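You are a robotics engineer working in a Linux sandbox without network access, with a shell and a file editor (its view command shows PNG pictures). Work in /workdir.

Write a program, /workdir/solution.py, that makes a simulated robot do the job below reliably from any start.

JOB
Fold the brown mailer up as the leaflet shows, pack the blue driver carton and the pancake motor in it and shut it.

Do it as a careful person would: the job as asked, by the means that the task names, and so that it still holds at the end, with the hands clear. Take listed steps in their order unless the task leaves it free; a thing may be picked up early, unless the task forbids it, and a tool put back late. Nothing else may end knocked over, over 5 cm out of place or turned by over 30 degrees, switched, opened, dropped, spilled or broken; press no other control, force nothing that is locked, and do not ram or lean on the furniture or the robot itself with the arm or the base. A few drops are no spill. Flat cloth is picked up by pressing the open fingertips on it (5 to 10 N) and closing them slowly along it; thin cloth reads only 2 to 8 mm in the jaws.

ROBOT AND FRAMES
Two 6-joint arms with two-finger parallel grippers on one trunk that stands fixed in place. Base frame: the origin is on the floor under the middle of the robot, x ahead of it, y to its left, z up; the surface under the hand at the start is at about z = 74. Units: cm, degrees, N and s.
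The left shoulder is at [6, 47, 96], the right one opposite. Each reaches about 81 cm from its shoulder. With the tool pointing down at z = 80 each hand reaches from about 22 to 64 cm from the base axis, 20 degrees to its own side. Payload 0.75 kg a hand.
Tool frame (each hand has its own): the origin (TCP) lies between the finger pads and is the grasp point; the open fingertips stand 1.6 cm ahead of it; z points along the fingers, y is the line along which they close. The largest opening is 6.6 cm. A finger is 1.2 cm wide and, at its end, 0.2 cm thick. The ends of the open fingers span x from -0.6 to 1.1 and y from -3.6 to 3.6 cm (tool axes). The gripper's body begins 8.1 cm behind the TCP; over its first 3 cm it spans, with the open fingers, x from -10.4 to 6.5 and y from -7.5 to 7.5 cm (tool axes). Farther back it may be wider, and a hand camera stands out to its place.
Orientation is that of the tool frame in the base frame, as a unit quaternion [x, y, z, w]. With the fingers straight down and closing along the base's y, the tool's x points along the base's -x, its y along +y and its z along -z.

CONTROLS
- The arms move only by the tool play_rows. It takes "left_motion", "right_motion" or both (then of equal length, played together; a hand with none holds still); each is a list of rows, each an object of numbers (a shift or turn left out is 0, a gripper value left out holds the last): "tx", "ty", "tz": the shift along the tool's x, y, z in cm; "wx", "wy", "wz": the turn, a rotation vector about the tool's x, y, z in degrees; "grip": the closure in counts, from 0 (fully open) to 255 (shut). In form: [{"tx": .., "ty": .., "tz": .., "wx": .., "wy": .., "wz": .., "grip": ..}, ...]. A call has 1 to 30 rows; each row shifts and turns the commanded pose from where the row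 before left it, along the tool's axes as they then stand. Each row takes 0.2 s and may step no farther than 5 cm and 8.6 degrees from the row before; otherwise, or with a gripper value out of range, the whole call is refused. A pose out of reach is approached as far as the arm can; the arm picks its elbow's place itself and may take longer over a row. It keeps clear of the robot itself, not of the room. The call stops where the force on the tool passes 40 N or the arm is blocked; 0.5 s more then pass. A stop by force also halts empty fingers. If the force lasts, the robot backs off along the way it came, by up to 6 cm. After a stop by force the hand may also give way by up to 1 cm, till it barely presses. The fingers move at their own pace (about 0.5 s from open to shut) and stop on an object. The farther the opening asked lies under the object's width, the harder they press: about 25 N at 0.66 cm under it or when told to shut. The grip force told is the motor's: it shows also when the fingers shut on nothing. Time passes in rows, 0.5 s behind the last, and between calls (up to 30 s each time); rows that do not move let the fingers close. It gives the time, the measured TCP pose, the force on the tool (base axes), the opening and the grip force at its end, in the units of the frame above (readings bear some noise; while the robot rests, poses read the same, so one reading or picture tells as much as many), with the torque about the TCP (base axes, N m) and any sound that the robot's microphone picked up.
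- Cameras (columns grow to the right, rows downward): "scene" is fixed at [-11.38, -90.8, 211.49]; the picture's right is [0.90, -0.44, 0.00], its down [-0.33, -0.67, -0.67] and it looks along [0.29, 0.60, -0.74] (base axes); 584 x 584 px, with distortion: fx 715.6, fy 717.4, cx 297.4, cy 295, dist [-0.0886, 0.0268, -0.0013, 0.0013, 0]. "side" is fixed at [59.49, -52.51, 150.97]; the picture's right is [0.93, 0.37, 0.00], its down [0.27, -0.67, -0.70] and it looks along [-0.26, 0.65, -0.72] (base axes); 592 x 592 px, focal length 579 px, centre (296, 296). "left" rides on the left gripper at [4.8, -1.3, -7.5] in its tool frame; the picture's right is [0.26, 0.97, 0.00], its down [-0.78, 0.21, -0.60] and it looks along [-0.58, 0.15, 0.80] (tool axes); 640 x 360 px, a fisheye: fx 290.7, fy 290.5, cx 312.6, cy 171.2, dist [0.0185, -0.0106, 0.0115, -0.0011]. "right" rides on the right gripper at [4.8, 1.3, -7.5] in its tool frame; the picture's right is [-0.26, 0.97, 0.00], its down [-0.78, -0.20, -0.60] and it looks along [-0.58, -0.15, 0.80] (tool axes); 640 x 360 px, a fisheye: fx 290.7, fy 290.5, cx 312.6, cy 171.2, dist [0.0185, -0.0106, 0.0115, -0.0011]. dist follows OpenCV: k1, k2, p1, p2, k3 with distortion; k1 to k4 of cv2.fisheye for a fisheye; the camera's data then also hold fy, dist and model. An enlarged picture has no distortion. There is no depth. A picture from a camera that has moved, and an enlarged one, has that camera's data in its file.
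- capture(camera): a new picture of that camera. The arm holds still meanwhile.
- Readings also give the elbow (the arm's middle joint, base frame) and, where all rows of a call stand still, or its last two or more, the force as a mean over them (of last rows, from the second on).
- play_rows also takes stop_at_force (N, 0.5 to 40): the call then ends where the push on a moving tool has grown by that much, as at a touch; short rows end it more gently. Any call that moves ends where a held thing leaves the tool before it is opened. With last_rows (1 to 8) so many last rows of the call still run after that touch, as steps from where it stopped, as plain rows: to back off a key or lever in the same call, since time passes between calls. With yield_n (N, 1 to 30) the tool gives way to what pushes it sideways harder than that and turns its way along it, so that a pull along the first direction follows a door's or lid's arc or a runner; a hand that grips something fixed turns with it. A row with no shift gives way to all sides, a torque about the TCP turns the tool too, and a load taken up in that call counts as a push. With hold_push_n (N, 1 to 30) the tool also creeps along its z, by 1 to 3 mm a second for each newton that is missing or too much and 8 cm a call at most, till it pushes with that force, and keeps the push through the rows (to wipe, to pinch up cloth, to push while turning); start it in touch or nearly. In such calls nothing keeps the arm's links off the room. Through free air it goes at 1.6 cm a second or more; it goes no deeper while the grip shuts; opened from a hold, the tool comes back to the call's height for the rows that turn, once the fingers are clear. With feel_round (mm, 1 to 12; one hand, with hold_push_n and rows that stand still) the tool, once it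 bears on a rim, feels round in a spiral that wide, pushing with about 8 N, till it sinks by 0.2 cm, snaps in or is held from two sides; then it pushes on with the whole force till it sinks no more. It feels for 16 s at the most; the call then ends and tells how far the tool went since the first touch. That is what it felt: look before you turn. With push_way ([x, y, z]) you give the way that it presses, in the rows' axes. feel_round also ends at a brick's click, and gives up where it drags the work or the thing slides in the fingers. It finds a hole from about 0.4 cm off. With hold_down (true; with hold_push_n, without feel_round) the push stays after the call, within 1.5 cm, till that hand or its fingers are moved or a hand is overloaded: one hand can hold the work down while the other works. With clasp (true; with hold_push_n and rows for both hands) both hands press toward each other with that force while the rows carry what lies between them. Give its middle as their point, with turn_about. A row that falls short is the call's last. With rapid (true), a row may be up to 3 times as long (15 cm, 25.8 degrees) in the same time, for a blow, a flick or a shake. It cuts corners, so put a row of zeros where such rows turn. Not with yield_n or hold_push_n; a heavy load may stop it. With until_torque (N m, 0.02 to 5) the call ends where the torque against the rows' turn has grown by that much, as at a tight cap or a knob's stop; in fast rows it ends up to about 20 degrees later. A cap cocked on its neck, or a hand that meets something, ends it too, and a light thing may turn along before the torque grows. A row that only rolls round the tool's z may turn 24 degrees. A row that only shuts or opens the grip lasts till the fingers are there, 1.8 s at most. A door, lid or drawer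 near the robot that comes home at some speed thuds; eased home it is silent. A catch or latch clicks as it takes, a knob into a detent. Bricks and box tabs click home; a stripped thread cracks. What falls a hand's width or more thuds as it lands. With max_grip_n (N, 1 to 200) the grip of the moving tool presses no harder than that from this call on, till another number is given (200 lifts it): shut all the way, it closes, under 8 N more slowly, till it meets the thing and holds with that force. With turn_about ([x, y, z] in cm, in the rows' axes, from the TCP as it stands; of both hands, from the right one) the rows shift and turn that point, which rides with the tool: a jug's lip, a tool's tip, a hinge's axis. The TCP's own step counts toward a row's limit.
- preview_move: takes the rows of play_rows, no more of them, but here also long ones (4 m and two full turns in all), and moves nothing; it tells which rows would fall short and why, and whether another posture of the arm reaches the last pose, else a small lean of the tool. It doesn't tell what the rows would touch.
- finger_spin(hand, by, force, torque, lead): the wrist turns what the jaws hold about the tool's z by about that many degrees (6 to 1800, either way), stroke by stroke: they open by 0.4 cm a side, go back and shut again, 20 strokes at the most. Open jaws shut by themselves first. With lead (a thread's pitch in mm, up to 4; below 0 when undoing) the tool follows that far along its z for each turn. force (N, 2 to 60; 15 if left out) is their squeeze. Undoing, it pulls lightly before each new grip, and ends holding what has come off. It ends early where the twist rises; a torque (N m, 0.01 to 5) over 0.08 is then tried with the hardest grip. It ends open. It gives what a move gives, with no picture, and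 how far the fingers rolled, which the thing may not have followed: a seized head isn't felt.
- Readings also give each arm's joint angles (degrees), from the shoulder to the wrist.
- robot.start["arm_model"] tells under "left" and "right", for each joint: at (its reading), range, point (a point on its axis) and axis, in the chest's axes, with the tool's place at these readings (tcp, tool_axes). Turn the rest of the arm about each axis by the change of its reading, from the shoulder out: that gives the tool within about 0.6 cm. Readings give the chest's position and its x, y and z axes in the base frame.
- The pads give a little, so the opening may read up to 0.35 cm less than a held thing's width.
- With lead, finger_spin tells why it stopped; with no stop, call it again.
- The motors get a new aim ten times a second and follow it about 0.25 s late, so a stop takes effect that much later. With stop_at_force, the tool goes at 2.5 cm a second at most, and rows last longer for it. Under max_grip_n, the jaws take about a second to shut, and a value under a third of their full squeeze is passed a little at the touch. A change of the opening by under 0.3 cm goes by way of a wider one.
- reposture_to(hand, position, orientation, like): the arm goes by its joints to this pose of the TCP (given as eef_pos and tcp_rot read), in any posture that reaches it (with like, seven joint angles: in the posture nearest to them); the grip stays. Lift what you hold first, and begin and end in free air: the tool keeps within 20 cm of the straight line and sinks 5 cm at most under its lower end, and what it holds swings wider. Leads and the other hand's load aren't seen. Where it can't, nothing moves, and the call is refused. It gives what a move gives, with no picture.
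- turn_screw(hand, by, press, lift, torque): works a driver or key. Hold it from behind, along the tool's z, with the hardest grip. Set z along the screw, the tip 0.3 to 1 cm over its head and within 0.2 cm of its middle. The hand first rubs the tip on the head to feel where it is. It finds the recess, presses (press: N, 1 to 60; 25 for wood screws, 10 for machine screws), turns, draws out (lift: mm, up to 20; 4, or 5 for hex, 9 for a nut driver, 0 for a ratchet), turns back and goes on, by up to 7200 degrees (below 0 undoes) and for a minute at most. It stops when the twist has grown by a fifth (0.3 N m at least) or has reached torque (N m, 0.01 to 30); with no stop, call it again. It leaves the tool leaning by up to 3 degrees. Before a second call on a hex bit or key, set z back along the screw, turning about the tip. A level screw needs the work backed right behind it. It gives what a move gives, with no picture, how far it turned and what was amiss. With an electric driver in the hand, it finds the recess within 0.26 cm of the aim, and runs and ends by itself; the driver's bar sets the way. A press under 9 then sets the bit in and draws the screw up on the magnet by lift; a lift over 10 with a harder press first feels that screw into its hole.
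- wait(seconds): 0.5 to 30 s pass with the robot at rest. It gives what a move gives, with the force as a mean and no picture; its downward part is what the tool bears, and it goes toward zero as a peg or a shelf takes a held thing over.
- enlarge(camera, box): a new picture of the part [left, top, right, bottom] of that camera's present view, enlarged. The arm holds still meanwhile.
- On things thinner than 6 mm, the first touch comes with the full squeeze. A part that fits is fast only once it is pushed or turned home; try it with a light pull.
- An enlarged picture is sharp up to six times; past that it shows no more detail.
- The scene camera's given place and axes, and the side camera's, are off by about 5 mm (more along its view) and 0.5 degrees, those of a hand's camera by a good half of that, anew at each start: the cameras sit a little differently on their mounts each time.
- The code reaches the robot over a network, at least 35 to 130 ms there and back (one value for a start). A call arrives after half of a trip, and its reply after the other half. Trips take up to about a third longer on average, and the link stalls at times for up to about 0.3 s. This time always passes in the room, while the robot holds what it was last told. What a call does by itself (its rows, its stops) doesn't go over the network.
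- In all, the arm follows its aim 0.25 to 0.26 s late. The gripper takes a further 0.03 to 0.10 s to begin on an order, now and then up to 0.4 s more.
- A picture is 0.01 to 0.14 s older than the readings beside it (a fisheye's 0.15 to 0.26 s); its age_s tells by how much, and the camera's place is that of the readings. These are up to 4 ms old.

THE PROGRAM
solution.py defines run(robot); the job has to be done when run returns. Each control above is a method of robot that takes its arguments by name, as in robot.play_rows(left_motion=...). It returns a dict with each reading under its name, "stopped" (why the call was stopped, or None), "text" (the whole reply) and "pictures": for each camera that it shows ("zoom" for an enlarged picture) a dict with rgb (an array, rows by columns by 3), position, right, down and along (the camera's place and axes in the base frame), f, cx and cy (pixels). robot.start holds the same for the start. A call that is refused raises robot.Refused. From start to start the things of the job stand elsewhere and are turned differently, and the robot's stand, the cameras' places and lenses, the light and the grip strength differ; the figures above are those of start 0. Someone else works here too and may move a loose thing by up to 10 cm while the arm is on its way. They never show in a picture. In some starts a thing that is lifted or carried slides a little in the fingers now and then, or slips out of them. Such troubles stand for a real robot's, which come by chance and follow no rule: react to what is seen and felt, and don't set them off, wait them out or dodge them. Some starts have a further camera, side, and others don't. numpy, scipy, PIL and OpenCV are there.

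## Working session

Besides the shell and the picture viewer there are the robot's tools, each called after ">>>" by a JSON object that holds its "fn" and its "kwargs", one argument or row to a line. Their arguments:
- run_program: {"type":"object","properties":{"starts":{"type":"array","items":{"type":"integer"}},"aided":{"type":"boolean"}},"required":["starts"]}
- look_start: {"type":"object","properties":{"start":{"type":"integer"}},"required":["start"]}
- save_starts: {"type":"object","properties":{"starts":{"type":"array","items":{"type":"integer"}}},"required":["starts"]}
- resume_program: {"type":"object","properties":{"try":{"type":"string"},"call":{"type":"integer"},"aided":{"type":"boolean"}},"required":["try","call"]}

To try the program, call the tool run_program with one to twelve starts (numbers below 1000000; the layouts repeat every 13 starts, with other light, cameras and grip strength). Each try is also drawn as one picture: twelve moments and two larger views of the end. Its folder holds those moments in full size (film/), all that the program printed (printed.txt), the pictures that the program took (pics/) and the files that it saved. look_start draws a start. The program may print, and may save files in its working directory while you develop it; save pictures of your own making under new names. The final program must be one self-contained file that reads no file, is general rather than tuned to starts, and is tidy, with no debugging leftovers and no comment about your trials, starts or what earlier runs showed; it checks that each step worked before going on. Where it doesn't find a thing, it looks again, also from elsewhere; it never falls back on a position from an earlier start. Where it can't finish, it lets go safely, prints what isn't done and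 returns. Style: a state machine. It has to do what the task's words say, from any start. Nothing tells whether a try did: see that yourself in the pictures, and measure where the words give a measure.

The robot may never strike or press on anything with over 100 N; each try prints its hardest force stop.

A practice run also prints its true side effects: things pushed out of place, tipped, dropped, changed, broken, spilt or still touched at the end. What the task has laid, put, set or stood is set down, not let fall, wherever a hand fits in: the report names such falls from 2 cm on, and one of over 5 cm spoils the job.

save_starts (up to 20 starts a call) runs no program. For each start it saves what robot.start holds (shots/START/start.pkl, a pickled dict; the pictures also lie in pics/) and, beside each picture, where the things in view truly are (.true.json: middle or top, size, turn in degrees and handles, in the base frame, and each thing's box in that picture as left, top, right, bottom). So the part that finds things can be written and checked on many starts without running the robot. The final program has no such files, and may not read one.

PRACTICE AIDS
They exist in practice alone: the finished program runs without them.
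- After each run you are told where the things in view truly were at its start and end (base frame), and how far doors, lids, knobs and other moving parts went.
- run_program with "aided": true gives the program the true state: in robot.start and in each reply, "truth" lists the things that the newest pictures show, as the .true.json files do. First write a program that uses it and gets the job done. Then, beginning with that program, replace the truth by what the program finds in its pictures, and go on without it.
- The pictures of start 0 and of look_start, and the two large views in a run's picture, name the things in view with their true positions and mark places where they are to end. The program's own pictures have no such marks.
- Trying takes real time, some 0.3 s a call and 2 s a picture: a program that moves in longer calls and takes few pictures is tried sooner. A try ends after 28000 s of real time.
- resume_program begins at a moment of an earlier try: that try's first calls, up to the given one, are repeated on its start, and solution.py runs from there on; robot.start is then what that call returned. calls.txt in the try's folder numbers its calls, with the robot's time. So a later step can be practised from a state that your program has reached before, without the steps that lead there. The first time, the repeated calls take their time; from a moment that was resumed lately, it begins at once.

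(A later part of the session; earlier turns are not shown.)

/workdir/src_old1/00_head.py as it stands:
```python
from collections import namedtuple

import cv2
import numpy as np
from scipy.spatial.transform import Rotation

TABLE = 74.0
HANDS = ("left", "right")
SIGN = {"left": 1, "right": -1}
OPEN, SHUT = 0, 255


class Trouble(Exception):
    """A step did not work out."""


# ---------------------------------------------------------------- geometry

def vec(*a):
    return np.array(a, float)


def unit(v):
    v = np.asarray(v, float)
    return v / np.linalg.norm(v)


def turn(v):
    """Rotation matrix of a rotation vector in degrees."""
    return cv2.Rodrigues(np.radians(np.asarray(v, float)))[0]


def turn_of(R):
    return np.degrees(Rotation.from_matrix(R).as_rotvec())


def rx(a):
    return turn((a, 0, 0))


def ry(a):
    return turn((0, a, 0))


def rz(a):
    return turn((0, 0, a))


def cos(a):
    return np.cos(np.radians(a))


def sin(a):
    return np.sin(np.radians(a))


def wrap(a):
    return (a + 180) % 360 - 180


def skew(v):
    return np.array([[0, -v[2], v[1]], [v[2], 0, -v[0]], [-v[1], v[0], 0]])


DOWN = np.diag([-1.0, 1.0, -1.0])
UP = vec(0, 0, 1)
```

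```bash
cd /workdir && wc -l src/* && ls runs/114_start77 | head -80 && grep -n "" runs/114_start77/out.txt | sed -n 1,200p | cut -c1-220
```

```text
   76 src/00_head.py
  259 src/10_arm.py
   72 src/20_mailer.py
  366 src/30_sight.py
  214 src/35_eyes.py
  522 src/40_job.py
  294 src/45_plan.py
 1803 total
calls.txt
film
film.png
look01.pkl
look02.pkl
look03.pkl
look04.pkl
look05.pkl
look06.pkl
look07.pkl
look08.pkl
look09.pkl
look10.pkl
look11.pkl
look12.pkl
look13.pkl
look14.pkl
look15.pkl
look16.pkl
look17.pkl
look18.pkl
look19.pkl
look20.pkl
look21.pkl
look23.pkl
look26.pkl
look29.pkl
look33.pkl
look34.pkl
look35.pkl
look36.pkl
look37.pkl
look38.pkl
look39.pkl
look40.pkl
look41.pkl
look42.pkl
look43.pkl
look44.pkl
look45.pkl
look46.pkl
look47.pkl
look48.pkl
look49.pkl
look50.pkl
out.txt
pics
points.pkl
printed.txt
solution.py
thing22.pkl
thing24.pkl
thing25.pkl
thing27.pkl
thing28.pkl
thing30.pkl
thing31.pkl
thing32.pkl
1:--- finding the mailer 1
2:cal [ 34.31   8.33 -20.58] [0.48 0.46 0.79 0.84 0.41 0.85 0.83 1.14 0.54 0.66 1.26 0.82 0.62 0.71 0.23 0.6 ] 
3: [ 0.2  -0.22  0.32 -1.13 -1.37 -0.11 -0.22 -0.07  0.22 -0.15 -0.    0.01  0.01 -0.   -0.03 -0.01  0.05  0.07  0.07  0.06 -0.  ] 
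4: [-0.63 -0.19  0.56  2.38 -1.63 -2.87  0.3  -0.22 -0.27 -0.09  0.25 -0.    0.01 -0.02 -0.04  0.01 -0.05  0.02  0.16 -0.07 -0.01]
5:--- moving the pancake motor aside 1
6:hover pancake motor [ 32.97 -19.41   0.  ] [ 33.19 -19.56   0.  ]
7:gap 4.7
8:gap 4.7
9:[44 58s 108r] LOOK1 [ 34.32   8.35 -20.6 ] d[ 0.02  0.02 -0.02] err fit 594/680/0 
10:--- placing the blank 1
11:[49 77s] dragged [-1.05  0.72  0.  ] [-0.18  0.24  0.  ] | l e=[ 1.19 -0.2   0.04] F=[8 2 8] | r e=[0.07 0.28 0.01] F=[-11 -10   9]
12:astray ['right'] [array([-0.11,  0.24, -0.69])]
13:[56 88s 163r] LOOK2 [35.46  7.63 22.3 ] d[ 0.06 -0.37 -1.7 ] err fit 583/665/0 
14:--- creasing the back wall 1
15:[59 96s] pressed [ 0.06 -0.65  0.43] | r e=[-0.01  0.16  0.13] F=[ 2  2 20]
16:[63 103s] pressed [23.41 10.23  0.01] | l e=[-0.09  0.    0.01] F=[-8  5 10]
17:[64 108s] at edge [22.69 10.03  0.04] | l e=[-0.02  0.14  0.04] F=[10  4 -4]
18:[65 110s] started [22.6  10.03  2.07] | l e=[-0.02  0.11  0.1 ] F=[15  1 -4]
19:[66 116s] top | l e=[ 0.    0.07 -0.09] F=[11 -1 -1]
20:[72 125s 215r] LOOK3 [35.48  7.66 22.31] d[0.03 0.04 0.01] err fit 506/609/0 floor=0 B=6 lid=1
21:--- deepening the back wall's crease 1
22:[76 139s] pressed [-0.89 -0.09  0.4 ] | r e=[0.07 0.12 0.1 ] F=[-3 -6 18]
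23:[85 158s 253r] LOOK4 [35.5   7.75 22.29] d[ 0.02  0.08 -0.02] err fit 482/583/0 floor=0 B=19 lid=1
24:--- raising the front wall 1
25:[89 169s] under [-10.55   6.98   0.28] | l e=[-0.02  0.01  0.03] F=[-4  3 11] | r e=[-0.02  0.01  0.03] F=[-4 -8  3]
26:[97 188s] bent [-1.94  6.96  2.9 ] | l e=[ 0.03 -0.19  0.18] F=[-1  3 19] | r e=[-0.36 -0.1   0.02] F=[-12 -10  11]
27:[103 199s 307r] LOOK5 [35.73  7.69 22.55] d[ 0.23 -0.06  0.26] err fit 595/688/0 floor=15 F=85 B=15 lid=-0 Lfe=-12 Rfe=-12
28:--- raising the back wall 1
29:[107 214s] pressed [-0.93 -0.05  0.39] | r e=[0.04 0.07 0.09] F=[-5 -9 20]
30:[114 231s] pressed [ 0.   15.06  0.33] | r e=[ 0.02 -0.05  0.03] F=[-4 -3 21]
31:[117 242s] over | l e=[ 0.12 -0.03  0.01] F=[-1  2  2] | r e=[ 0.03 -0.04  0.03] F=[-3 -3 20]
32:[121 251s 378r] LOOK6 [35.73  7.79 22.46] d[-0.    0.1  -0.09] err fit 378/452/0 F=85 B=78 lid=5
33:--- setting the back wall 1
34:[126 270s] over [1.95 2.25 3.24] | l e=[0.58 0.52 0.43] F=[ 5  0 10] | r e=[ 0.05 -0.02  0.03] F=[-2 -2 20]
35:[134 285s 427r] LOOK7 [35.66  7.72 22.57] d[-0.06 -0.07  0.12] err fit 592/695/0 F=85 B=86 lid=4 Lbe=-8 Rbe=-8
36:--- turning the mailer square 1
37:[139 304s] dragged [-0.13 -0.19  0.  ] [-1.08  1.27  0.  ] | l e=[0.13 0.19 0.05] F=[-5  4  7] | r e=[ 1.01  1.21 -0.01] F=[8 8 9]
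38:astray ['right'] [array([-0.15,  0.06, -0.7 ])]
39:[146 315s 476r] LOOK8 [35.99  1.09  2.4 ] d[-0.01  1.09  2.4 ] err fit 627/723/0 F=85 B=83
40:--- turning the mailer square 2
41:[150 327s] dragged [-0.02 -0.02  0.  ] [-0.92  0.89  0.  ] | l e=[0.02 0.02 0.03] F=[-10   9  14] | r e=[ 0.87  0.85 -0.02] F=[ 5  3 10]
42:astray ['right'] [array([-0.04,  0.12, -0.74])]
43:[157 338s 506r] LOOK9 [36.04  0.45  0.88] d[0.04 0.45 0.88] err fit 637/729/0 F=85 B=83
44:[161 352s] pressed [-1.02  3.09  0.51] | r e=[0.16 0.21 0.2 ] F=[ 1  1 18]
45:[164 353s 523r] LOOK10 [36.1   0.59  0.83] d[ 0.06  0.13 -0.05] err fit 347/388/0 F=85 B=83
46:--- folding the left front ear 1
47:[168 369s] bent | l e=[-0.23 -0.09 -0.02] F=[ 4 -2 -3] | r e=[0.16 0.21 0.2 ] F=[ 0  1 18]
48:[172 376s 557r] LOOK11 [36.11  0.52  0.87] d[ 0.02 -0.07  0.04] err fit 376/426/0 F=74 B=83 Lfe=86
49:--- folding the left back ear 1
50:[176 392s] bent | l e=[0.29 0.06 0.06] F=[-4  4  3] | r e=[0.16 0.21 0.2 ] F=[ 1  0 20]
51:[180 399s 591r] LOOK12 [36.13  0.55  0.87] d[ 0.01  0.03 -0.  ] err fit 368/414/0 F=74 B=77 Lbe=87
52:[185 416s] pressed [-1.18  3.2   0.51] | l e=[ 0.02 -0.1   0.2 ] F=[-1  2 22]
53:[188 422s 619r] LOOK13 [36.18  0.29  0.99] d[ 0.06 -0.26  0.11] err fit 358/404/0 F=74 B=76
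54:--- folding the right front ear 1
55:[192 439s] bent | l e=[ 0.03 -0.12  0.2 ] F=[-2  3 21] | r e=[-0.21  0.06 -0.12] F=[2 0 2]
56:[196 446s 651r] LOOK14 [36.22  0.28  0.97] d[ 0.03 -0.01 -0.01] err fit 369/416/0 F=71 B=76 Rfe=87
57:--- folding the right back ear 1
58:[200 461s] bent | l e=[ 0.06 -0.14  0.2 ] F=[-2  5 21] | r e=[ 0.34 -0.11 -0.  ] F=[-4 -3  4]
59:[204 468s 682r] LOOK15 [36.22  0.25  1.02] d[ 0.   -0.03  0.05] err fit 388/432/0 F=71 B=72 Rbe=88
60:--- creasing the right flap 1
61:[207 476s] pressed [ 0.53 24.04 -0.02] | r e=[ 0.15 -0.14 -0.02] F=[ 0 -1 12]
62:[208 481s] at edge [ 0.43 22.79  0.01] | r e=[0.04 0.21 0.03] F=[ -7 -16   4]
63:[209 484s] started [ 0.46 22.54  1.86] | r e=[ 0.09 -0.06 -0.07] F=[ -1 -13  -5]
64:[210 489s] top | r e=[0.09 0.15 0.22] F=[ 1 -6  1]
65:[216 501s 728r] LOOK16 [36.23  0.31  0.93] d[ 0.01  0.06 -0.09] err fit 500/554/0 Rfe=87 Rbe=88 Ri=22
66:--- squaring the front wall for the right one 1
67:--- squaring the back wall for the right one 1
68:[229 530s 771r] LOOK17 [36.26  0.26  1.07] d[ 0.03 -0.05  0.14] err fit 382/425/0 F=86 B=86
69:--- rolling the right wall 1
70:[233 544s] up  | l e=[ 0.14 -0.14  0.21] F=[-2  2 20] | r e=[ 0.22 -0.2   0.29] F=[ 0 -1 12]
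71:[236 556s] rolled  | l e=[ 0.16 -0.15  0.11] F=[-4 10 17] | r e=[-0.17 -0.28 -0.59] F=[-2 -5  1]
72:   NOTE 239 heard: click, click
73:[239 563s] seated | l e=[ 0.03 -0.24  0.09] F=[-1  8 16] | r e=[-0.14 -0.03 -0.26] F=[-2 -1 25]
74:[243 579s] seated | l e=[-0.14  0.03 -0.02] F=[ 5 -2 -2] | r e=[-0.18 -0.09 -0.35] F=[-2 -3 24]
75:[248 589s 854r] LOOK18 [36.28  0.16 -0.33] d[ 0.02 -0.1  -1.4 ] err fit 679/755/0 F=85 B=85 Ro=89 Rt=98 Ri=87
76:[252 604s] pressed [-1.14  3.17  0.49] | r e=[0.06 0.13 0.19] F=[-2 -4 21]
77:[255 606s 871r] LOOK19 [36.32  0.28 -0.4 ] d[ 0.03  0.11 -0.07] err fit 347/380/0 F=86 B=86
78:--- creasing the left flap 1
79:[258 613s] pressed [ 0.36 23.95  0.04] | l e=[-0.02  0.06  0.05] F=[ 1 -1 16]
80:[259 618s] at edge [ 0.38 22.88  0.06] | l e=[ 0.01 -0.11  0.03] F=[-3 14  5]
81:[260 620s] started [ 0.41 22.62  1.9 ] | l e=[ 0.03  0.07 -0.08] F=[-1 12 -4]
82:[261 626s] top | l e=[0.04 0.06 0.07] F=[1 7 2]
83:[267 638s 922r] LOOK20 [36.37  0.25 -0.49] d[ 0.06 -0.02 -0.08] err fit 460/510/0 Lfe=86 Lbe=86 Li=22
84:--- rolling the left wall 1
85:[271 653s] up  | l e=[0.45 0.27 0.3 ] F=[-1  0 12] | r e=[0.14 0.11 0.2 ] F=[-2 -2 21]
86:[274 665s] rolled  | l e=[-0.    0.38 -0.54] F=[0 4 2] | r e=[0.14 0.15 0.07] F=[ -3 -10  18]
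87:   NOTE 277 heard: click, click
88:[277 672s] seated | l e=[-0.16  0.1  -0.3 ] F=[-4  3 27] | r e=[0.03 0.32 0.06] F=[-1 -8 16]
89:[281 688s] seated | l e=[-0.15  0.12 -0.3 ] F=[-3  2 26] | r e=[-0.18 -0.06  0.  ] F=[ 5  3 -3]
90:[286 698s 1004r] LOOK21 [36.31  0.3   1.19] d[-0.07  0.05  1.68] err fit 669/733/0 F=85 B=85 Lo=90 Lt=91 Li=89
91:--- packing the driver carton 1
92:hover driver carton [ 34.8   43.15 -46.08] [ 34.96  42.97 -46.01]
93:gap 4.44
94:gap 4.44
95:gap 4.44
96:[295 723s] down 4.44 | l e=[-0.08 -0.06 -0.04] F=[-1  1  3]
97:inspect driver carton [36.06  3.38  0.  ]
98:--- packing the pancake motor 1
99:hover pancake motor [ 46.98 -34.24   0.  ] [ 47.06 -34.25   0.  ]
100:gap 4.71
101:gap 4.87
102:STOP 308 stopped in row 3 (right hand): the held thing left the tool; the commanded pose is now the measured one
103:pack: the pancake motor has slipped out
104:--- getting over mishaps 1
105:astray ['right'] [array([ 0.34, -0.16, -0.4 ])]
106:[314 758s 1071r] LOOK23 [36.29  0.32  1.2 ] d[-0.02  0.02  0.01] err fit 660/725/0 
107:inspect pancake motor None
108:inspect pancake motor None
109:--- packing the pancake motor 2
110:hover pancake motor [ 46.62 -34.12   0.  ] [ 46.94 -34.31   0.  ]
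111:gap 0.02
112:pack: the pancake motor isn't held well
113:--- getting over mishaps 2
114:[333 790s 1116r] LOOK26 [36.29  0.31  1.17] d[ 0.   -0.   -0.04] err fit 657/727/0 
115:inspect pancake motor None
116:inspect pancake motor None
117:--- packing the pancake motor 3
118:hover pancake motor [ 50.22 -29.71   0.  ] [ 50.56 -29.62   0.  ]
119:gap 4.74
120:gap 4.74
121:gap 4.74
122:STOP 350 stopped in row 9 (right hand): the held thing left the tool; the commanded pose is now the measured one
123:pack: the pancake motor has slipped out
124:--- getting over mishaps 3
125:astray ['right'] [array([-0.34, -0.14,  0.48])]
126:astray ['right'] [array([-0.2 , -0.06,  0.91])]
127:[357 831s 1158r] LOOK29 [36.29  0.31  1.18] d[ 0.   -0.    0.01] err fit 646/714/0 
128:inspect pancake motor None
129:inspect pancake motor None
130:--- packing the pancake motor 4
131:hover pancake motor [ 36.56 -18.37   0.  ] [ 36.75 -18.44   0.  ]
132:gap 4.71
133:gap 4.71
134:gap 4.71
135:[375 865s] down 4.71 | r e=[0.07 0.04 0.03] F=[0 1 2]
136:inspect pancake motor [36.31 -2.81  0.  ]
137:poor fit [  51.35  746.9  1035.82]
138:[385 880s 1216r] LOOK33 [ 30.78  15.41 -33.06] d[ -5.51  15.09 -34.24] err fit 390/434/0 
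139:--- centring the box 1
140:   NOTE 388 right hand out of reach, approached as far as the arm can: row 1 (row 1: the arm would meet the robot's body; short by 2.0 cm and 1.0 degrees)
141:   NOTE 389 right hand out of reach, approached as far as the arm can: row 1 (row 1: the arm would meet the robot's body; short by 4.2 cm and 0.0 degrees)
142:   NOTE 390 right hand out of reach, approached as far as the arm can: row 1 (row 1: the arm would meet the robot's body; short by 5.0 cm and 0.0 degrees)
143:   NOTE 391 right hand out of reach, approached as far as the arm can: row 1 (row 1: the arm would meet the robot's body; short by 5.0 cm and 0.0 degrees)
144:   NOTE 392 right hand out of reach, approached as far as the arm can: row 1 (row 1: the arm would meet the robot's body; short by 5.0 cm and 0.0 degrees)
145:   NOTE 393 right hand out of reach, approached as far as the arm can: row 1 (row 1: the arm would meet the robot's body; short by 5.0 cm and 0.0 degrees)
146:   NOTE 394 right hand out of reach, approached as far as the arm can: row 1 (row 1: the arm would meet the robot's body; short by 4.9 cm and 0.0 degrees)
147:   NOTE 395 right hand out of reach, approached as far as the arm can: row 1 (row 1: the arm would meet the robot's body; short by 4.9 cm and 0.0 degrees)
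148:   NOTE 396 right hand out of reach, approached as far as the arm can: row 1 (row 1: the arm would meet the robot's body; short by 5.0 cm and 0.0 degrees)
149:   NOTE 397 right hand out of reach, approached as far as the arm can: row 1 (row 1: the arm would meet the robot's body; short by 0.6 cm and 0.0 degrees)
150:   NOTE 398 right hand out of reach, approached as far as the arm can: row 1 (row 1: the arm would meet the robot's body; short by 0.9 cm and 0.0 degrees)
151:   NOTE 399 right hand out of reach, approached as far as the arm can: row 1 (row 1: the arm would meet the robot's body; short by 1.2 cm and 0.0 degrees)
152:   NOTE 400 right hand out of reach, approached as far as the arm can: row 1 (row 1: the arm would meet the robot's body; short by 1.5 cm and 0.0 degrees)
153:   NOTE 401 right hand out of reach, approached as far as the arm can: row 1 (row 1: the arm would meet the robot's body; short by 1.8 cm and 0.0 degrees)
154:   NOTE 402 right hand out of reach, approached as far as the arm can: row 1 (row 1: the arm would meet the robot's body; short by 2.0 cm and 0.0 degrees)
155:   NOTE 403 right hand out of reach, approached as far as the arm can: row 1 (row 1: the arm would meet the robot's body; short by 2.4 cm and 0.0 degrees)
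156:   NOTE 404 right hand out of reach, approached as far as the arm can: row 1 (row 1: the arm would meet the robot's body; short by 2.7 cm and 0.0 degrees)
157:   NOTE 405 right hand out of reach, approached as far as the arm can: row 1 (row 1: the arm would meet the robot's body; short by 3.0 cm and 0.0 degrees)
158:   NOTE 406 right hand out of reach, approached as far as the arm can: row 1 (row 1: the arm would meet the robot's body; short by 3.4 cm and 0.0 degrees)
159:   NOTE 407 right hand out of reach, approached as far as the arm can: row 1 (row 1: the arm would meet the robot's body; short by 3.6 cm and 0.0 degrees)
160:   NOTE 408 right hand out of reach, approached as far as the arm can: row 1 (row 1: the arm would meet the robot's body; short by 3.9 cm and 0.0 degrees)
161:   NOTE 409 right hand out of reach, approached as far as the arm can: row 1 (row 1: the arm would meet the robot's body; short by 4.2 cm and 0.0 degrees)
162:   NOTE 410 right hand out of reach, approached as far as the arm can: row 1 (row 1: the arm would meet the robot's body; short by 4.5 cm and 0.0 degrees)
163:   NOTE 411 right hand out of reach, approached as far as the arm can: row 1 (row 1: the arm would meet the robot's body; short by 4.8 cm and 0.0 degrees)
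164:   NOTE 412 right hand out of reach, approached as far as the arm can: row 1 (row 1: the arm would meet the robot's body; short by 5.0 cm and 0.0 degrees)
165:   NOTE 413 right hand out of reach, approached as far as the arm can: row 1 (row 1: the arm would meet the robot's body; short by 5.0 cm and 0.0 degrees)
166:   NOTE 414 right hand out of reach, approached as far as the arm can: row 1 (row 1: the arm would meet the robot's body; short by 4.9 cm and 0.0 degrees)
167:   NOTE 415 right hand out of reach, approached as far as the arm can: row 1 (row 1: the arm would meet the robot's body; short by 4.8 cm and 0.0 degrees)
168:   NOTE 416 right hand out of reach, approached as far as the arm can: row 1 (row 1: the arm would meet the robot's body; short by 4.9 cm and 0.0 degrees)
169:   NOTE 417 right hand out of reach, approached as far as the arm can: row 1 (row 1: the arm would meet the robot's body; short by 5.0 cm and 0.0 degrees)
170:   NOTE 418 right hand out of reach, approached as far as the arm can: row 1 (row 1: the arm would meet the robot's body; short by 5.0 cm and 0.0 degrees)
171:   NOTE 419 right hand out of reach, approached as far as the arm can: row 1 (row 1: the arm would meet the robot's body; short by 4.9 cm and 0.0 degrees)
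172:   NOTE 420 right hand out of reach, approached as far as the arm can: row 1 (row 1: the arm would meet the robot's body; short by 4.9 cm and 0.0 degrees)
173:   NOTE 421 right hand out of reach, approached as far as the arm can: row 1 (row 1: the arm would meet the robot's body; short by 4.9 cm and 0.0 degrees)
174:   NOTE 422 right hand out of reach, approached as far as the arm can: row 1 (row 1: the arm would meet the robot's body; short by 5.0 cm and 0.0 degrees)
175:   NOTE 423 right hand out of reach, approached as far as the arm can: row 1 (row 1: the arm would meet the robot's body; short by 4.9 cm and 0.0 degrees)
176:   NOTE 424 right hand out of reach, approached as far as the arm can: row 1 (row 1: the arm would meet the robot's body; short by 4.9 cm and 0.0 degrees)
177:   NOTE 425 right hand out of reach, approached as far as the arm can: row 1 (row 1: the arm would meet the robot's body; short by 5.0 cm and 0.0 degrees)
178:   NOTE 426 right hand out of reach, approached as far as the arm can: row 1 (row 1: the arm would meet the robot's body; short by 5.0 cm and 0.0 degrees)
179:   NOTE 427 right hand out of reach, approached as far as the arm can: row 1 (row 1: the arm would meet the robot's body; short by 4.9 cm and 0.0 degrees)
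180:   NOTE 428 right hand out of reach, approached as far as the arm can: row 1 (row 1: the arm would meet the robot's body; short by 5.0 cm and 0.0 degrees)
181:   NOTE 429 right hand out of reach, approached as far as the arm can: row 1 (row 1: the arm would meet the robot's body; short by 4.9 cm and 0.0 degrees)
182:   NOTE 430 right hand out of reach, approached as far as the arm can: row 1 (row 1: the arm would meet the robot's body; short by 5.0 cm and 0.0 degrees)
183:   NOTE 431 right hand out of reach, approached as far as the arm can: row 1 (row 1: the arm would meet the robot's body; short by 4.9 cm and 0.0 degrees)
184:   NOTE 432 right hand out of reach, approached as far as the arm can: row 1 (row 1: the arm would meet the robot's body; short by 4.9 cm and 0.0 degrees)
185:   NOTE 433 right hand out of reach, approached as far as the arm can: row 1 (row 1: the arm would meet the robot's body; short by 5.0 cm and 0.0 degrees)
186:   NOTE 434 right hand out of reach, approached as far as the arm can: row 1 (row 1: the arm would meet the robot's body; short by 4.9 cm and 0.0 degrees)
187:   NOTE 435 right hand out of reach, approached as far as the arm can: row 1 (row 1: the arm would meet the robot's body; short by 5.0 cm and 0.0 degrees)
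188:   NOTE 436 right hand out of reach, approached as far as the arm can: row 1 (row 1: the arm would meet the robot's body; short by 5.0 cm and 0.0 degrees)
189:   NOTE 437 right hand out of reach, approached as far as the arm can: row 1 (row 1: the arm would meet the robot's body; short by 4.9 cm and 0.0 degrees)
190:   NOTE 438 right hand out of reach, approached as far as the arm can: row 1 (row 1: the arm would meet the robot's body; short by 4.9 cm and 0.0 degrees)
191:   NOTE 439 right hand out of reach, approached as far as the arm can: row 1 (row 1: the arm would meet the robot's body; short by 4.9 cm and 0.0 degrees)
192:   NOTE 440 right hand out of reach, approached as far as the arm can: row 1 (row 1: the arm would meet the robot's body; short by 4.9 cm and 0.0 degrees)
193:   NOTE 441 right hand out of reach, approached as far as the arm can: row 1 (row 1: the arm would meet the robot's body; short by 4.9 cm and 0.0 degrees)
194:   NOTE 442 right hand out of reach, approached as far as the arm can: row 1 (row 1: the arm would meet the robot's body; short by 5.0 cm and 0.0 degrees)
195:   NOTE 443 right hand out of reach, approached as far as the arm can: row 1 (row 1: the arm would meet the robot's body; short by 4.9 cm and 0.0 degrees)
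196:   NOTE 444 right hand out of reach, approached as far as the arm can: row 1 (row 1: the arm would meet the robot's body; short by 5.0 cm and 0.0 degrees)
197:   NOTE 445 right hand out of reach, approached as far as the arm can: row 1 (row 1: the arm would meet the robot's body; short by 5.0 cm and 0.0 degrees)
198:   NOTE 446 right hand out of reach, approached as far as the arm can: row 1 (row 1: the arm would meet the robot's body; short by 4.9 cm and 1.0 degrees)
199:   NOTE 447 right hand out of reach, approached as far as the arm can: row 1 (row 1: the arm would meet the robot's body; short by 4.9 cm and 1.0 degrees)
200:   NOTE 448 right hand out of reach, approached as far as the arm can: row 1 (row 1: the arm would meet the robot's body; short by 4.9 cm and 1.0 degrees)
```

```bash
cd /workdir && cat src/45_plan.py
```

```text
# ---------------------------------------------------------------- the state machine

ROCKING = {"floor": (0, 25), "back": (0, 40), "lid": (-5, 25)}
STANDING = {"front": (50, 110), "back": (50, 105)}
CLOSING = {"front": (75, 95), "back": (75, 95), "lid": (-10, 95), "tuck": (-20, 115)}


def ears_of(wall):
    return {f"{side} {wall} ear": (-45, 20) for side in HANDS}


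def in_the_way(thing, place):
    return np.linalg.norm(place[:2] - thing.parking) > 5 and (thing is MOTOR or place[1] < 42)


class Job(Hands):
    """Each state checks its goal against what was last seen.

    If it is met, the next state follows; if not, the state acts, looks and is entered again.
    """

    def __init__(self, robot):
        super().__init__(robot)
        self.places = {}
        self.clicked = set()
        self.packed = set()
        self.tries = Counter()

    def attempt(self, what, most=4, loose=()):
        """Count a try at something, and note the creases that it may move, with their limits."""
        self.tries[what] += 1
        print(f"--- {what} {self.tries[what]}")  #D
        if self.tries[what] > most:
            raise GiveUp(what)
        self.loose.update(loose)

    def angle(self, name):
        return self.box.angles[name]

    def off(self, place, cm, degrees):
        return np.linalg.norm(self.box.place[:2] - place[:2]) > cm or abs(self.box.place[2] - place[2]) > degrees

    def calibrate(self):
        self.attempt("finding the mailer", 3)
        self.learn_arms((0, 5, -5)[self.tries["finding the mailer"] - 1])
        return self.clear_table

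    def clear_table(self):
        for thing in (MOTOR, CARTON):
            if thing not in self.places:
                self.places[thing] = self.search(thing)
            if in_the_way(thing, self.places[thing]):
                self.attempt(f"moving the {thing.name} aside", 6)
                self.pick(thing, self.places.pop(thing))
                self.put_aside(thing, thing.parking)
                return self.clear_table
        self.look()
        return self.place_blank

    def place_blank(self):
        slack = 0.9 + self.tries["placing the blank"] / 10
        if not self.off(WORK_PLACE, slack, 2.5 * slack):
            return self.front_wall
        self.attempt("placing the blank", 8, ROCKING if self.angle("back") > 3 else ())
        self.drag(WORK_PLACE)
        self.look()
        return self.place_blank

    def start_back(self, least):
        """Bring the back wall a step nearer to this angle. Tells whether there was anything to do."""
        if self.angle("back") >= least:
            return False
        if self.holder:
            self.lift([self.holder], 6)
        if self.box.spot("tuck", 25.4, 8, floor=0)[2] < 1.1:
            self.attempt("creasing the back wall", 7, ROCKING)
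            self.crease_back()
        else:
            self.attempt("deepening the back wall's crease", 4, ROCKING)
            self.deepen_back()
        self.look()
        return True

    def front_wall(self):
        if self.angle("front") > 72:
            return self.back_wall
        if self.off(WORK_PLACE, 2, 5):
            return self.place_blank
        if self.angle("front") > 20 or not self.start_back(10):
            self.attempt("raising the front wall", 5, {**ROCKING, "front": (0, 110), **ears_of("front")})
            self.raise_front()
            self.look()
        return self.front_wall

    def back_wall(self):
        if self.angle("back") > 79 and self.tries["setting the back wall"]:
            return self.square_up
        if self.off(WORK_PLACE, 3.5, 9):
            if self.holder:
                self.lift([self.holder], 6)
            return self.place_blank
        if self.start_back(4):
            return self.back_wall
        if self.angle("back") < 60:
            self.attempt("raising the back wall", 4, {**STANDING, "back": (0, 100), "lid": (-5, 20)})
            self.raise_back()
        else:
            self.attempt("setting the back wall", 4, {**STANDING, "lid": (-5, 20), **ears_of("back")})
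            self.overbend_back()
        self.look()
        return self.back_wall

    def square_up(self):
        if not self.off(SQUARE_PLACE, 1.0, 2.5):
            return self.ears
        self.attempt("turning the mailer square", 8, STANDING)
        if self.holder:
            self.leave()
        self.drag(SQUARE_PLACE)
        self.look()
        return self.square_up

    def steady(self, hand):
        """See to it that this hand pins the floor. Tells whether it had to go there."""
        if self.holder == hand:
            return False
        self.loose.update(STANDING)
        if self.holder:
            self.leave()
        self.enter(hand)
        self.look()
        return True

    def turn_ear(self, hand):
        """Take the next step to get both ears of this side in. Tells whether there was anything to do."""
        for wall in WALLS:
            ear = f"{hand} {wall} ear"
            if self.angle(ear) < 76:
                if not self.steady(other(hand)):
                    self.attempt(f"folding the {ear}", 4, {**STANDING, ear: (-45, 135)})
                    self.fold_ear(hand, wall)
                    self.look()
                return True
        return False

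    def ears(self):
        if self.off(SQUARE_PLACE, 2.5, 5):
            return self.square_up
        return self.ears if any(map(self.turn_ear, HANDS)) else self.side_walls

    def rolled(self, side):
        return self.angle(side + " outer") > 83 and (side in self.clicked or self.angle(side + " top") + self.angle(side + " inner") > 160)

    def side_walls(self):
        for hand in ("right", "left"):
            flap, rolled = {f"{hand} {name}": limits for name, limits in SIDE.items()}, self.rolled(hand)
            if rolled and (hand in self.clicked or self.tries[f"seating the {hand} wall"]):
                continue
            leaning = [wall for wall in WALLS if self.angle(wall) < 82.5 and self.tries[f"squaring the {wall} wall for the {hand} one"] < 2]
            self.heard = ""
            self.clicked.discard(hand)
            if rolled:
                self.attempt(f"seating the {hand} wall", 4, flap)
                self.travel({hand: self.claw(hand, 22, 11, 50, 0)})
                self.seat_side(hand, 50)
            elif self.steady(other(hand)) or (sum(map(self.angle, flap)) < 40 and self.turn_ear(hand)):
                return self.side_walls
            elif sum(map(self.angle, flap)) < 15:
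                self.attempt(f"creasing the {hand} flap", 6, {hand + " inner": (0, 60), **{f"{hand} {wall} ear": (40, 110) for wall in WALLS}})
                self.crease_side(hand)
                self.look(self.side_view(hand))
                return self.side_walls
            elif leaning:
                for wall in leaning:
                    self.attempt(f"squaring the {wall} wall for the {hand} one", 4, STANDING)
                    self.square(hand, wall)
            else:
                self.attempt(f"rolling the {hand} wall", 4, {**STANDING, **flap})
                self.roll_side(hand)
            if self.heard.count("click") > 1:
                self.clicked.add(hand)
            self.look()
            return self.side_walls
        return self.pack

    def pack(self):
        for thing in (CARTON, MOTOR):
            if thing not in self.packed:
                place = self.places.pop(thing) if thing in self.places else self.inspect(thing)
                u, v, _ = self.box.axes.T @ (vec(*place[:2], TABLE) - self.box.point(0, 0, 0))
                if abs(u) < 5.9 and abs(v) < 9:
                    self.packed.add(thing)
                else:
                    self.attempt(f"packing the {thing.name}", 6)
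                    self.pick(thing, place)
                    self.put_in(thing)
                return self.pack
        self.look()
        return self.wings

    def inspect(self, thing):
        """Look for the thing in the mailer, and then on the table."""
        hand = thing.hand
        for lean in (tilt(-18, 20, -90), tilt(-8, 10, -90)):
            self.travel({other(hand): self.facing(other(hand), vec(0, 16, 8), 36, tilt(8, 12, -90))})
            self.travel({hand: self.facing(hand, vec(0, 2, 1), 32, lean)}, rest=1)
            place = find(self.sighting(hand).view, thing)
            self.dump_last(thing, place)  #D
            self.travel({hand: self.lookout(hand)})
            if place is not None:
                return place
        return self.search(thing)

    def centred(self, place, cm):
        """See to it that the folded box stands at this place. Tells whether it did already."""
        if not self.off(place, cm, 3.5):
            return True
        self.attempt("centring the box", 12)
        self.shove(place)
        self.look()
        return False

    def wings(self):
        least = min(self.angle(hand + " wing") for hand in HANDS)
        if least > 85:
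            return self.shut
        if self.centred(SQUARE_PLACE, 2):
            loose = {"back": (75, 95), "lid": (-10, 35), "left wing": (-20, 130), "right wing": (-20, 130)}
            if least < 38:
                self.attempt("turning the wings in", 4, loose)
                self.turn_wings()
            else:
                self.attempt("setting the wings", 4, loose)
                self.pinch_wings()
            self.look()
        return self.wings

    def shut(self):
        if self.angle("lid") > 86 and self.angle("tuck") > 68 and self.tries["pressing the lid home"]:
            return None
        if self.angle("lid") > 66:
            self.attempt("pressing the lid home", 4, CLOSING)
            self.press_lid()
        elif not self.centred(LID_PLACE, 1.2):
            return self.shut
        elif self.angle("tuck") < 38:
            self.attempt("creasing the tuck", 4, CLOSING)
            self.crease_tuck()
        else:
            self.attempt("tucking the lid in", 5, CLOSING)
            self.tuck_in()
        self.look()
        return self.shut

    def recover(self, state):
        """After a stop: get the hands clear and see how things stand."""
        self.attempt("getting over mishaps", 12)
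        self.let_go()
        if state != self.calibrate:
            self.look()

    def work(self):
        state, shaken = self.calibrate, False
        while state:
            try:
                if shaken:
                    self.recover(state)
                    shaken = False
                self.checkpoint(state)  #D
                state = state()
            except (Trouble, self.robot.Refused, np.linalg.LinAlgError) as trouble:
                print(f"{state.__name__}: {trouble}")
                shaken = True

    def give_up(self, reason):
        folding = [] if all(map(self.rolled, HANDS)) else ["folding the mailer up"]
        packing = [f"packing the {thing.name}" for thing in (CARTON, MOTOR) if thing not in self.packed]
        print(f"Gave up {reason}. Not done: {', '.join(folding + packing + ['shutting the lid'])}.")
        try:
            self.let_go()
        except (Trouble, self.robot.Refused) as trouble:
            print(f"The hands may not be clear: {trouble}")


def run(robot):
    job = Job(robot)
    try:
        job.work()
    except GiveUp as reason:
        job.give_up(reason)
    else:
        print("The mailer is folded, packed and shut.")
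```

```bash
cd /workdir && cat src/00_head.py src/10_arm.py
```

```text
"""Fold the brown mailer as its leaflet shows, pack the driver carton and the pancake motor, and shut it.

A model of the mailer, with one angle for each crease, is fitted to the pictures after every fold.
The state machine (Job, at the end) reads from it whether the fold has held and what comes next:

    calibrate > clear_table > place_blank > front_wall > back_wall > square_up > ears > side_walls > pack > wings > shut

Units are cm, degrees and N.
"""
import re
from collections import Counter, namedtuple

import cv2
import numpy as np
from scipy.spatial.transform import Rotation

TABLE = 74.0
HANDS = ("left", "right")
SIGN = {"left": 1, "right": -1}
OPEN, SHUT = 0, 255


class Trouble(Exception):
    """A step did not work out."""


class GiveUp(Exception):
    """A step has been tried too often."""


# ---------------------------------------------------------------- geometry

def vec(*a):
    return np.array(a, float)


def unit(v):
    v = np.asarray(v, float)
    return v / np.linalg.norm(v)


def turn(v):
    """Rotation matrix of a rotation vector in degrees."""
    return cv2.Rodrigues(np.radians(np.asarray(v, float)))[0]


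def turn_of(R):
    return np.degrees(Rotation.from_matrix(R).as_rotvec())


def ry(a):
    return turn((0, a, 0))


def rz(a):
    return turn((0, 0, a))


def cos(a):
    return np.cos(np.radians(a))


def sin(a):
    return np.sin(np.radians(a))


def wrap(a):
    return (a + 180) % 360 - 180


def skew(v):
    return np.array([[0, -v[2], v[1]], [v[2], 0, -v[0]], [-v[1], v[0], 0]])


DOWN = np.diag([-1.0, 1.0, -1.0])
UP = vec(0, 0, 1)


# ---------------------------------------------------------------- the arms

UPPER_ARM, FOREARM, HAND, KINK = 30.594, 30.0, 20.0, 11.31
FINGER_END = 1.6
SOFTNESS = vec(0.7, 0.2, 0.22, 1.2, 0.5, 3.0)  # degrees for each N m
LIMITS = np.array([[-175, -104, 2, -175, -105, -175], [175, 70, 178, 175, 126, 175]], float)  #D


def shoulder(hand):
    return vec(6, 47 * SIGN[hand], 96)


def links(hand, q):
    """TCP pose, joint axes and points on these axes for joint angles q."""
    m = -SIGN[hand]
    waist = rz(m * q[0])
    fore = waist @ ry(q[1] + q[2])
    rolled = fore @ rz(m * q[3])
    R = rolled @ ry(q[4]) @ rz(m * q[5])
    top = shoulder(hand)
    elbow = top + UPPER_ARM * waist @ vec(sin(q[1] + KINK), 0, cos(q[1] + KINK))
    wrist = elbow + FOREARM * fore[:, 2]
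    axes = np.array([m * UP, waist[:, 1], waist[:, 1], m * fore[:, 2], rolled[:, 1], m * R[:, 2]])
    return wrist + HAND * R[:, 2], R, axes, np.array([top, top, elbow, wrist, wrist, wrist])


def forward(hand, q):
    return links(hand, q)[:2]


def inverse(hand, p, R, near=None):
    m = -SIGN[hand]
    w = p - HAND * R[:, 2] - shoulder(hand)
    heading = np.degrees(np.arctan2(w[1], w[0]))
    bend = np.arccos(np.clip((w @ w - UPPER_ARM ** 2 - FOREARM ** 2) / (2 * UPPER_ARM * FOREARM), -1, 1))
    lean = np.arctan2(np.hypot(w[0], w[1]), w[2]) - np.arctan2(FOREARM * np.sin(bend), UPPER_ARM + FOREARM * np.cos(bend))
    lean, bend = np.degrees(lean) - KINK, np.degrees(bend) + KINK
    M = (rz(heading) @ ry(lean + bend)).T @ R
    a, b, c = np.degrees([np.arctan2(M[1, 2], M[0, 2]), np.arccos(np.clip(M[2, 2], -1, 1)), np.arctan2(M[2, 1], -M[2, 0])])
    if near is None:
        return vec(m * heading, lean, bend, m * a, b, m * c)
    both = [vec(m * heading, lean, bend, m * (a + k), s * b, m * (c + k)) for k, s in ((0, 1), (180, -1))]
    for q in both:
        q[[3, 5]] = near[[3, 5]] + wrap(q[[3, 5]] - near[[3, 5]])
    return min(both, key=lambda q: np.abs(q - near).sum())


def jacobian(hand, q):
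    """TCP shift (cm) and turn (degrees) per degree of each joint."""
    p, _, axes, points = links(hand, q)
    return np.vstack([np.radians(np.cross(axes, p - points)).T, axes.T])


def weight(hand, q):
    """Rough torque of gravity on each joint, in N m."""
    _, R, axes, pts = links(hand, q)
    masses = ((0.8, 0.25 * pts[0] + 0.75 * pts[2], 2), (0.9, (pts[2] + pts[3]) / 2, 3), (1.0, pts[3] + 8 * R[:, 2], 5))
    torque = np.zeros(6)
    for kg, at, n in masses:
        torque[:n] -= 0.0981 * kg * np.cross(axes[:n], at - pts[:n])[:, 2]
    return torque


def true_pose(hand, q, cal):
    """Where the tool really is for joint readings q. cal: joint offsets, camera mount, flex, base."""
    p, R = forward(hand, q + joint_error(hand, q, cal))
    Q = turn(cal[18:21])
    return shoulder(hand) + Q @ (p - shoulder(hand)) + cal[15:18], Q @ R


def joint_error(hand, q, cal):
    return cal[:6] + weight(hand, q) * vec(0, cal[12], cal[13], cal[14], cal[14], 0)


Way = namedtuple("Way", "p R grip push", defaults=(None, np.zeros(3)))


class Arm:
    """One arm: its calibration, and a learnt model of how its soft joints trail their command."""

    def __init__(self, hand, reading):
        self.hand = hand
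        self.cal = np.zeros(21)
        self.read(reading)
        self.lag = vec(0.1, 0.17, 0.23, 0.21, 0.27, 0.1, 0.08, 0.055, 0.14, 0.065, 0.45)
        self.cov = np.diag(np.r_[np.zeros(6), np.full(6, 0.06), 0.015, 0.02, 0.02, 0.03, 0.2] ** 2)
        self.restart(0.5)

    def read(self, reading):
        self.tcp = vec(*reading[self.hand + "_eef_pos"]), Rotation.from_quat(reading[self.hand + "_tcp_rot"]).as_matrix()
        self.q = inverse(self.hand, *self.tcp, vec(*reading[self.hand + "_joint angles"])[[0, 1, 3, 4, 5, 6]])
        self.gap = reading[self.hand + "_finger_gap"]
        self.force = vec(*reading[self.hand + "_wrist_force"])  #D

    @property
    def pose(self):
        return true_pose(self.hand, self.q, self.cal)

    @property
    def goal(self):
        return Way(*true_pose(self.hand, self.q_goal, self.cal), None, self.push)

    def restart(self, doubt):
        """Guess the commanded pose of the arm at rest, to within doubt."""
        self.way, self.run = np.zeros(6), np.zeros(6)
        self.command, self.q_goal, self.push = forward(self.hand, self.q - self.trail(self.q) @ self.lag), self.q, np.zeros(3)
        self.cov[:6] = 0
        self.cov[:, :6] = 0
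        self.cov[:6, :6] = np.eye(6) * doubt ** 2

    def joints(self, p, R, near=None):
        """The joint readings at which the tool really has this pose."""
        Q, top = turn(self.cal[18:21]), shoulder(self.hand)
        q = inverse(self.hand, top + Q.T @ (p - self.cal[15:18] - top), Q.T @ R, near)
        return q - joint_error(self.hand, q, self.cal)

    def trail(self, q):
        """Joint lag as a linear function of self.lag: friction, its growth with load, and sag."""
        g = weight(self.hand, q)
        M = np.zeros((6, 11))
        M[:, :6] = -np.diag(self.way)
        M[1, 6], M[2, 7] = -self.way[1] * abs(g[1]), -self.way[2] * abs(g[2])
        M[1, 8], M[2, 9], M[3, 10], M[4, 10] = g[1:5]
        return M

    def row(self, q, push):
        """The row that brings the joints to q in spite of their lag, pushing with this force at the fingertips."""
        step = q - self.q_goal
        self.way = np.clip(self.way + step / 0.08, -1, 1)
        self.run = np.where(step * self.run < 0, 0, self.run) + step
        self.q_goal, self.push = q, push
        p, R, axes, points = links(self.hand, q)
        wind_up = SOFTNESS * (np.cross(axes, p + FINGER_END * R[:, 2] - points) @ push) / 100
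        (p0, R0), (p1, R1) = self.command, forward(self.hand, q - self.trail(q) @ self.lag + wind_up)
        shift, spin = R0.T @ (p1 - p0), turn_of(R0.T @ R1)
        shift, spin = shift / max(1, np.linalg.norm(shift) / 4.95), spin / max(1, np.linalg.norm(spin) / 8.5)
        self.command = p0 + R0 @ shift, R0 @ turn(spin)
        carry = np.eye(17)
        carry[:3, 3:6] = -np.radians(skew(R0 @ shift))
        self.cov = carry @ self.cov @ carry.T
        return dict(zip(("tx", "ty", "tz", "wx", "wy", "wz"), map(float, np.r_[shift, spin])))

    def learn(self, far_out):
        """Kalman update of the commanded pose and the lag from a reading taken in the air.

        Near the work, a reading that is far off is put down to a touch and left aside.
        """
        q = inverse(self.hand, *self.command, self.q)
        M, J = self.trail(q), jacobian(self.hand, self.q)
        p, R = forward(self.hand, q + M @ self.lag)
        miss = np.r_[self.tcp[0] - p, turn_of(self.tcp[1] @ R.T)]
        if np.linalg.norm(miss[:3]) > 0.8:
            if not far_out and np.trace(self.cov[:3, :3]) < 0.3:
                return
            self.cov[:6, :6] += np.eye(6) * (miss @ miss)
        H = np.hstack([np.eye(6), J @ M])
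        spread = np.where(np.abs(self.run) > 0.3, 0.14, 0.4)
        noise = J @ np.diag(spread ** 2) @ J.T + np.diag(vec(0.02, 0.02, 0.02, 0.08, 0.08, 0.08) ** 2)
        self.cov[:6, :6] += np.eye(6) * 0.02 ** 2
        K = self.cov @ H.T @ np.linalg.inv(H @ self.cov @ H.T + noise)
        x = K @ miss
        self.cov = (np.eye(17) - K @ H) @ self.cov
        self.command = self.command[0] + x[:3], turn(x[3:6]) @ self.command[1]
        self.lag = self.lag + x[6:]

    def leg(self, q, push, end, swing):
        """The joints along the way from q to end, as a function of the share gone, and that way's size."""
        p, R = true_pose(self.hand, q, self.cal)
        shift, spin = end.p - p, turn_of(R.T @ end.R)
        if swing:
            step = self.joints(end.p, end.R) - q

            def along(s, near=None):
                now = q + s * step
                for _ in range(4):
                    now[:3] += np.linalg.solve(jacobian(self.hand, now)[:3, :3], p + s * shift - true_pose(self.hand, now, self.cal)[0])
                return now, push + s * (end.push - push)

            turns = [forward(self.hand, along(s)[0])[1] for s in np.linspace(0, 1, 6)]
            rate = 5 * max(np.linalg.norm(turn_of(a.T @ b)) for a, b in zip(turns, turns[1:]))
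            return along, (np.linalg.norm(shift), max(rate, np.abs(step).max() / 1.5))
        size = max(np.linalg.norm(shift), np.linalg.norm(end.push - push) / 10), np.linalg.norm(spin)
        return lambda s, near: (self.joints(p + s * shift, R @ turn(s * spin), near), push + s * (end.push - push)), size


class Rig:
    """Both arms, moved through waypoints given as true poses."""

    def __init__(self, robot):
        self.robot = robot
        self.arms = {hand: Arm(hand, robot.start) for hand in HANDS}
        self.heard = ""
        self.load = None

    def call(self, name, **arguments):
        reply = getattr(self.robot, name)(**arguments)
        if "left_eef_pos" in reply:
            for arm in self.arms.values():
                arm.read(reply)
        self.heard += " ".join(line for line in reply["text"].split("\n") if "click" in line)
        return reply

    def move(self, paths, speed=3.0, free=False, swing=False, rest=0, **options):
        """Play waypoint lists, in step for both hands.

        speed is in cm a row. free: it ends in the air, so the lag can be learnt. swing: the wrist turns by its joints.
        """
        paths = {hand: path if isinstance(path, list) else [path] for hand, path in paths.items()}
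        tracks = {hand: [(self.arms[hand].q_goal, self.arms[hand].push, None)] for hand in paths}
        count = max(map(len, paths.values()))
        for i in range(count):
            ends = {hand: path[min(i, len(path) - 1)] for hand, path in paths.items()}
            legs = {hand: self.arms[hand].leg(*tracks[hand][-1][:2], end, swing) for hand, end in ends.items()}
            length = max(max(cm / speed, degrees / min(7, 2 + 3 * speed)) for _, (cm, degrees) in legs.values())
            shares = list(np.linspace(0, 1, max(1, int(np.ceil(length))) + 1)[1:])
            if free and i == count - 1 and speed > 1 and length > 0.5:
                shares[-1:] = [1 - k / len(shares) for k in (0.35, 0.12, 0)]
            for hand, (along, _) in legs.items():
                for s in shares:
                    tracks[hand].append(along(s, tracks[hand][-1][0]) + (ends[hand].grip,))
        self.play({hand: track[1:] + track[-1:] * rest for hand, track in tracks.items()}, options)
        for hand in paths:
            if "hold_push_n" in options:
                self.arms[hand].cov[:3, :3] += np.eye(3)
        for attempt in range(3 * free):
            for hand in paths:
                self.arms[hand].learn(swing)
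            astray = [hand for hand in paths if np.linalg.norm(self.arms[hand].pose[0] - self.arms[hand].goal.p) > 0.5]
            if not astray or attempt == 2:
                break
            print("astray", astray, [self.arms[hand].pose[0] - self.arms[hand].goal.p for hand in astray])  #D
            self.play({hand: tracks[hand][-1:] * 2 for hand in astray}, options)

    def play(self, tracks, options):
        """Send the steps of a move.

        A row that falls short ends a call, and so does card that slides in the fingers; then the rest is sent again.
        """
        while any(tracks.values()):
            motion, commands = {hand + "_motion": [] for hand in tracks}, {hand: [] for hand in tracks}
            for hand, track in tracks.items():
                for q, push, grip in track[:30]:
                    motion[hand + "_motion"].append(dict(self.arms[hand].row(q, push), **({} if grip is None else {"grip": int(grip)})))
                    commands[hand].append(self.arms[hand].command)
            reply = self.call("play_rows", **motion, **options)
            stop, short = reply["stopped"] or "", dict(re.findall(r"(left|right) hand out of reach.*?row (\d+)", reply["text"]))
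            done = min(map(int, [30, *short.values(), *re.findall(r"row (\d+)", stop)]))
            for hand in tracks:
                self.arms[hand].command = commands[hand][:done][-1]
            for hand in HANDS if stop else short:
                self.arms[hand].restart(1.0)
            if "left the tool" in stop and self.load:
                thing, self.load = self.load, None
                raise Trouble(f"the {thing.name} has slipped out")
            if stop and "left the tool" not in stop:
                raise Trouble(stop.split(";")[0])
            tracks = {hand: track[done:] for hand, track in tracks.items()}
```

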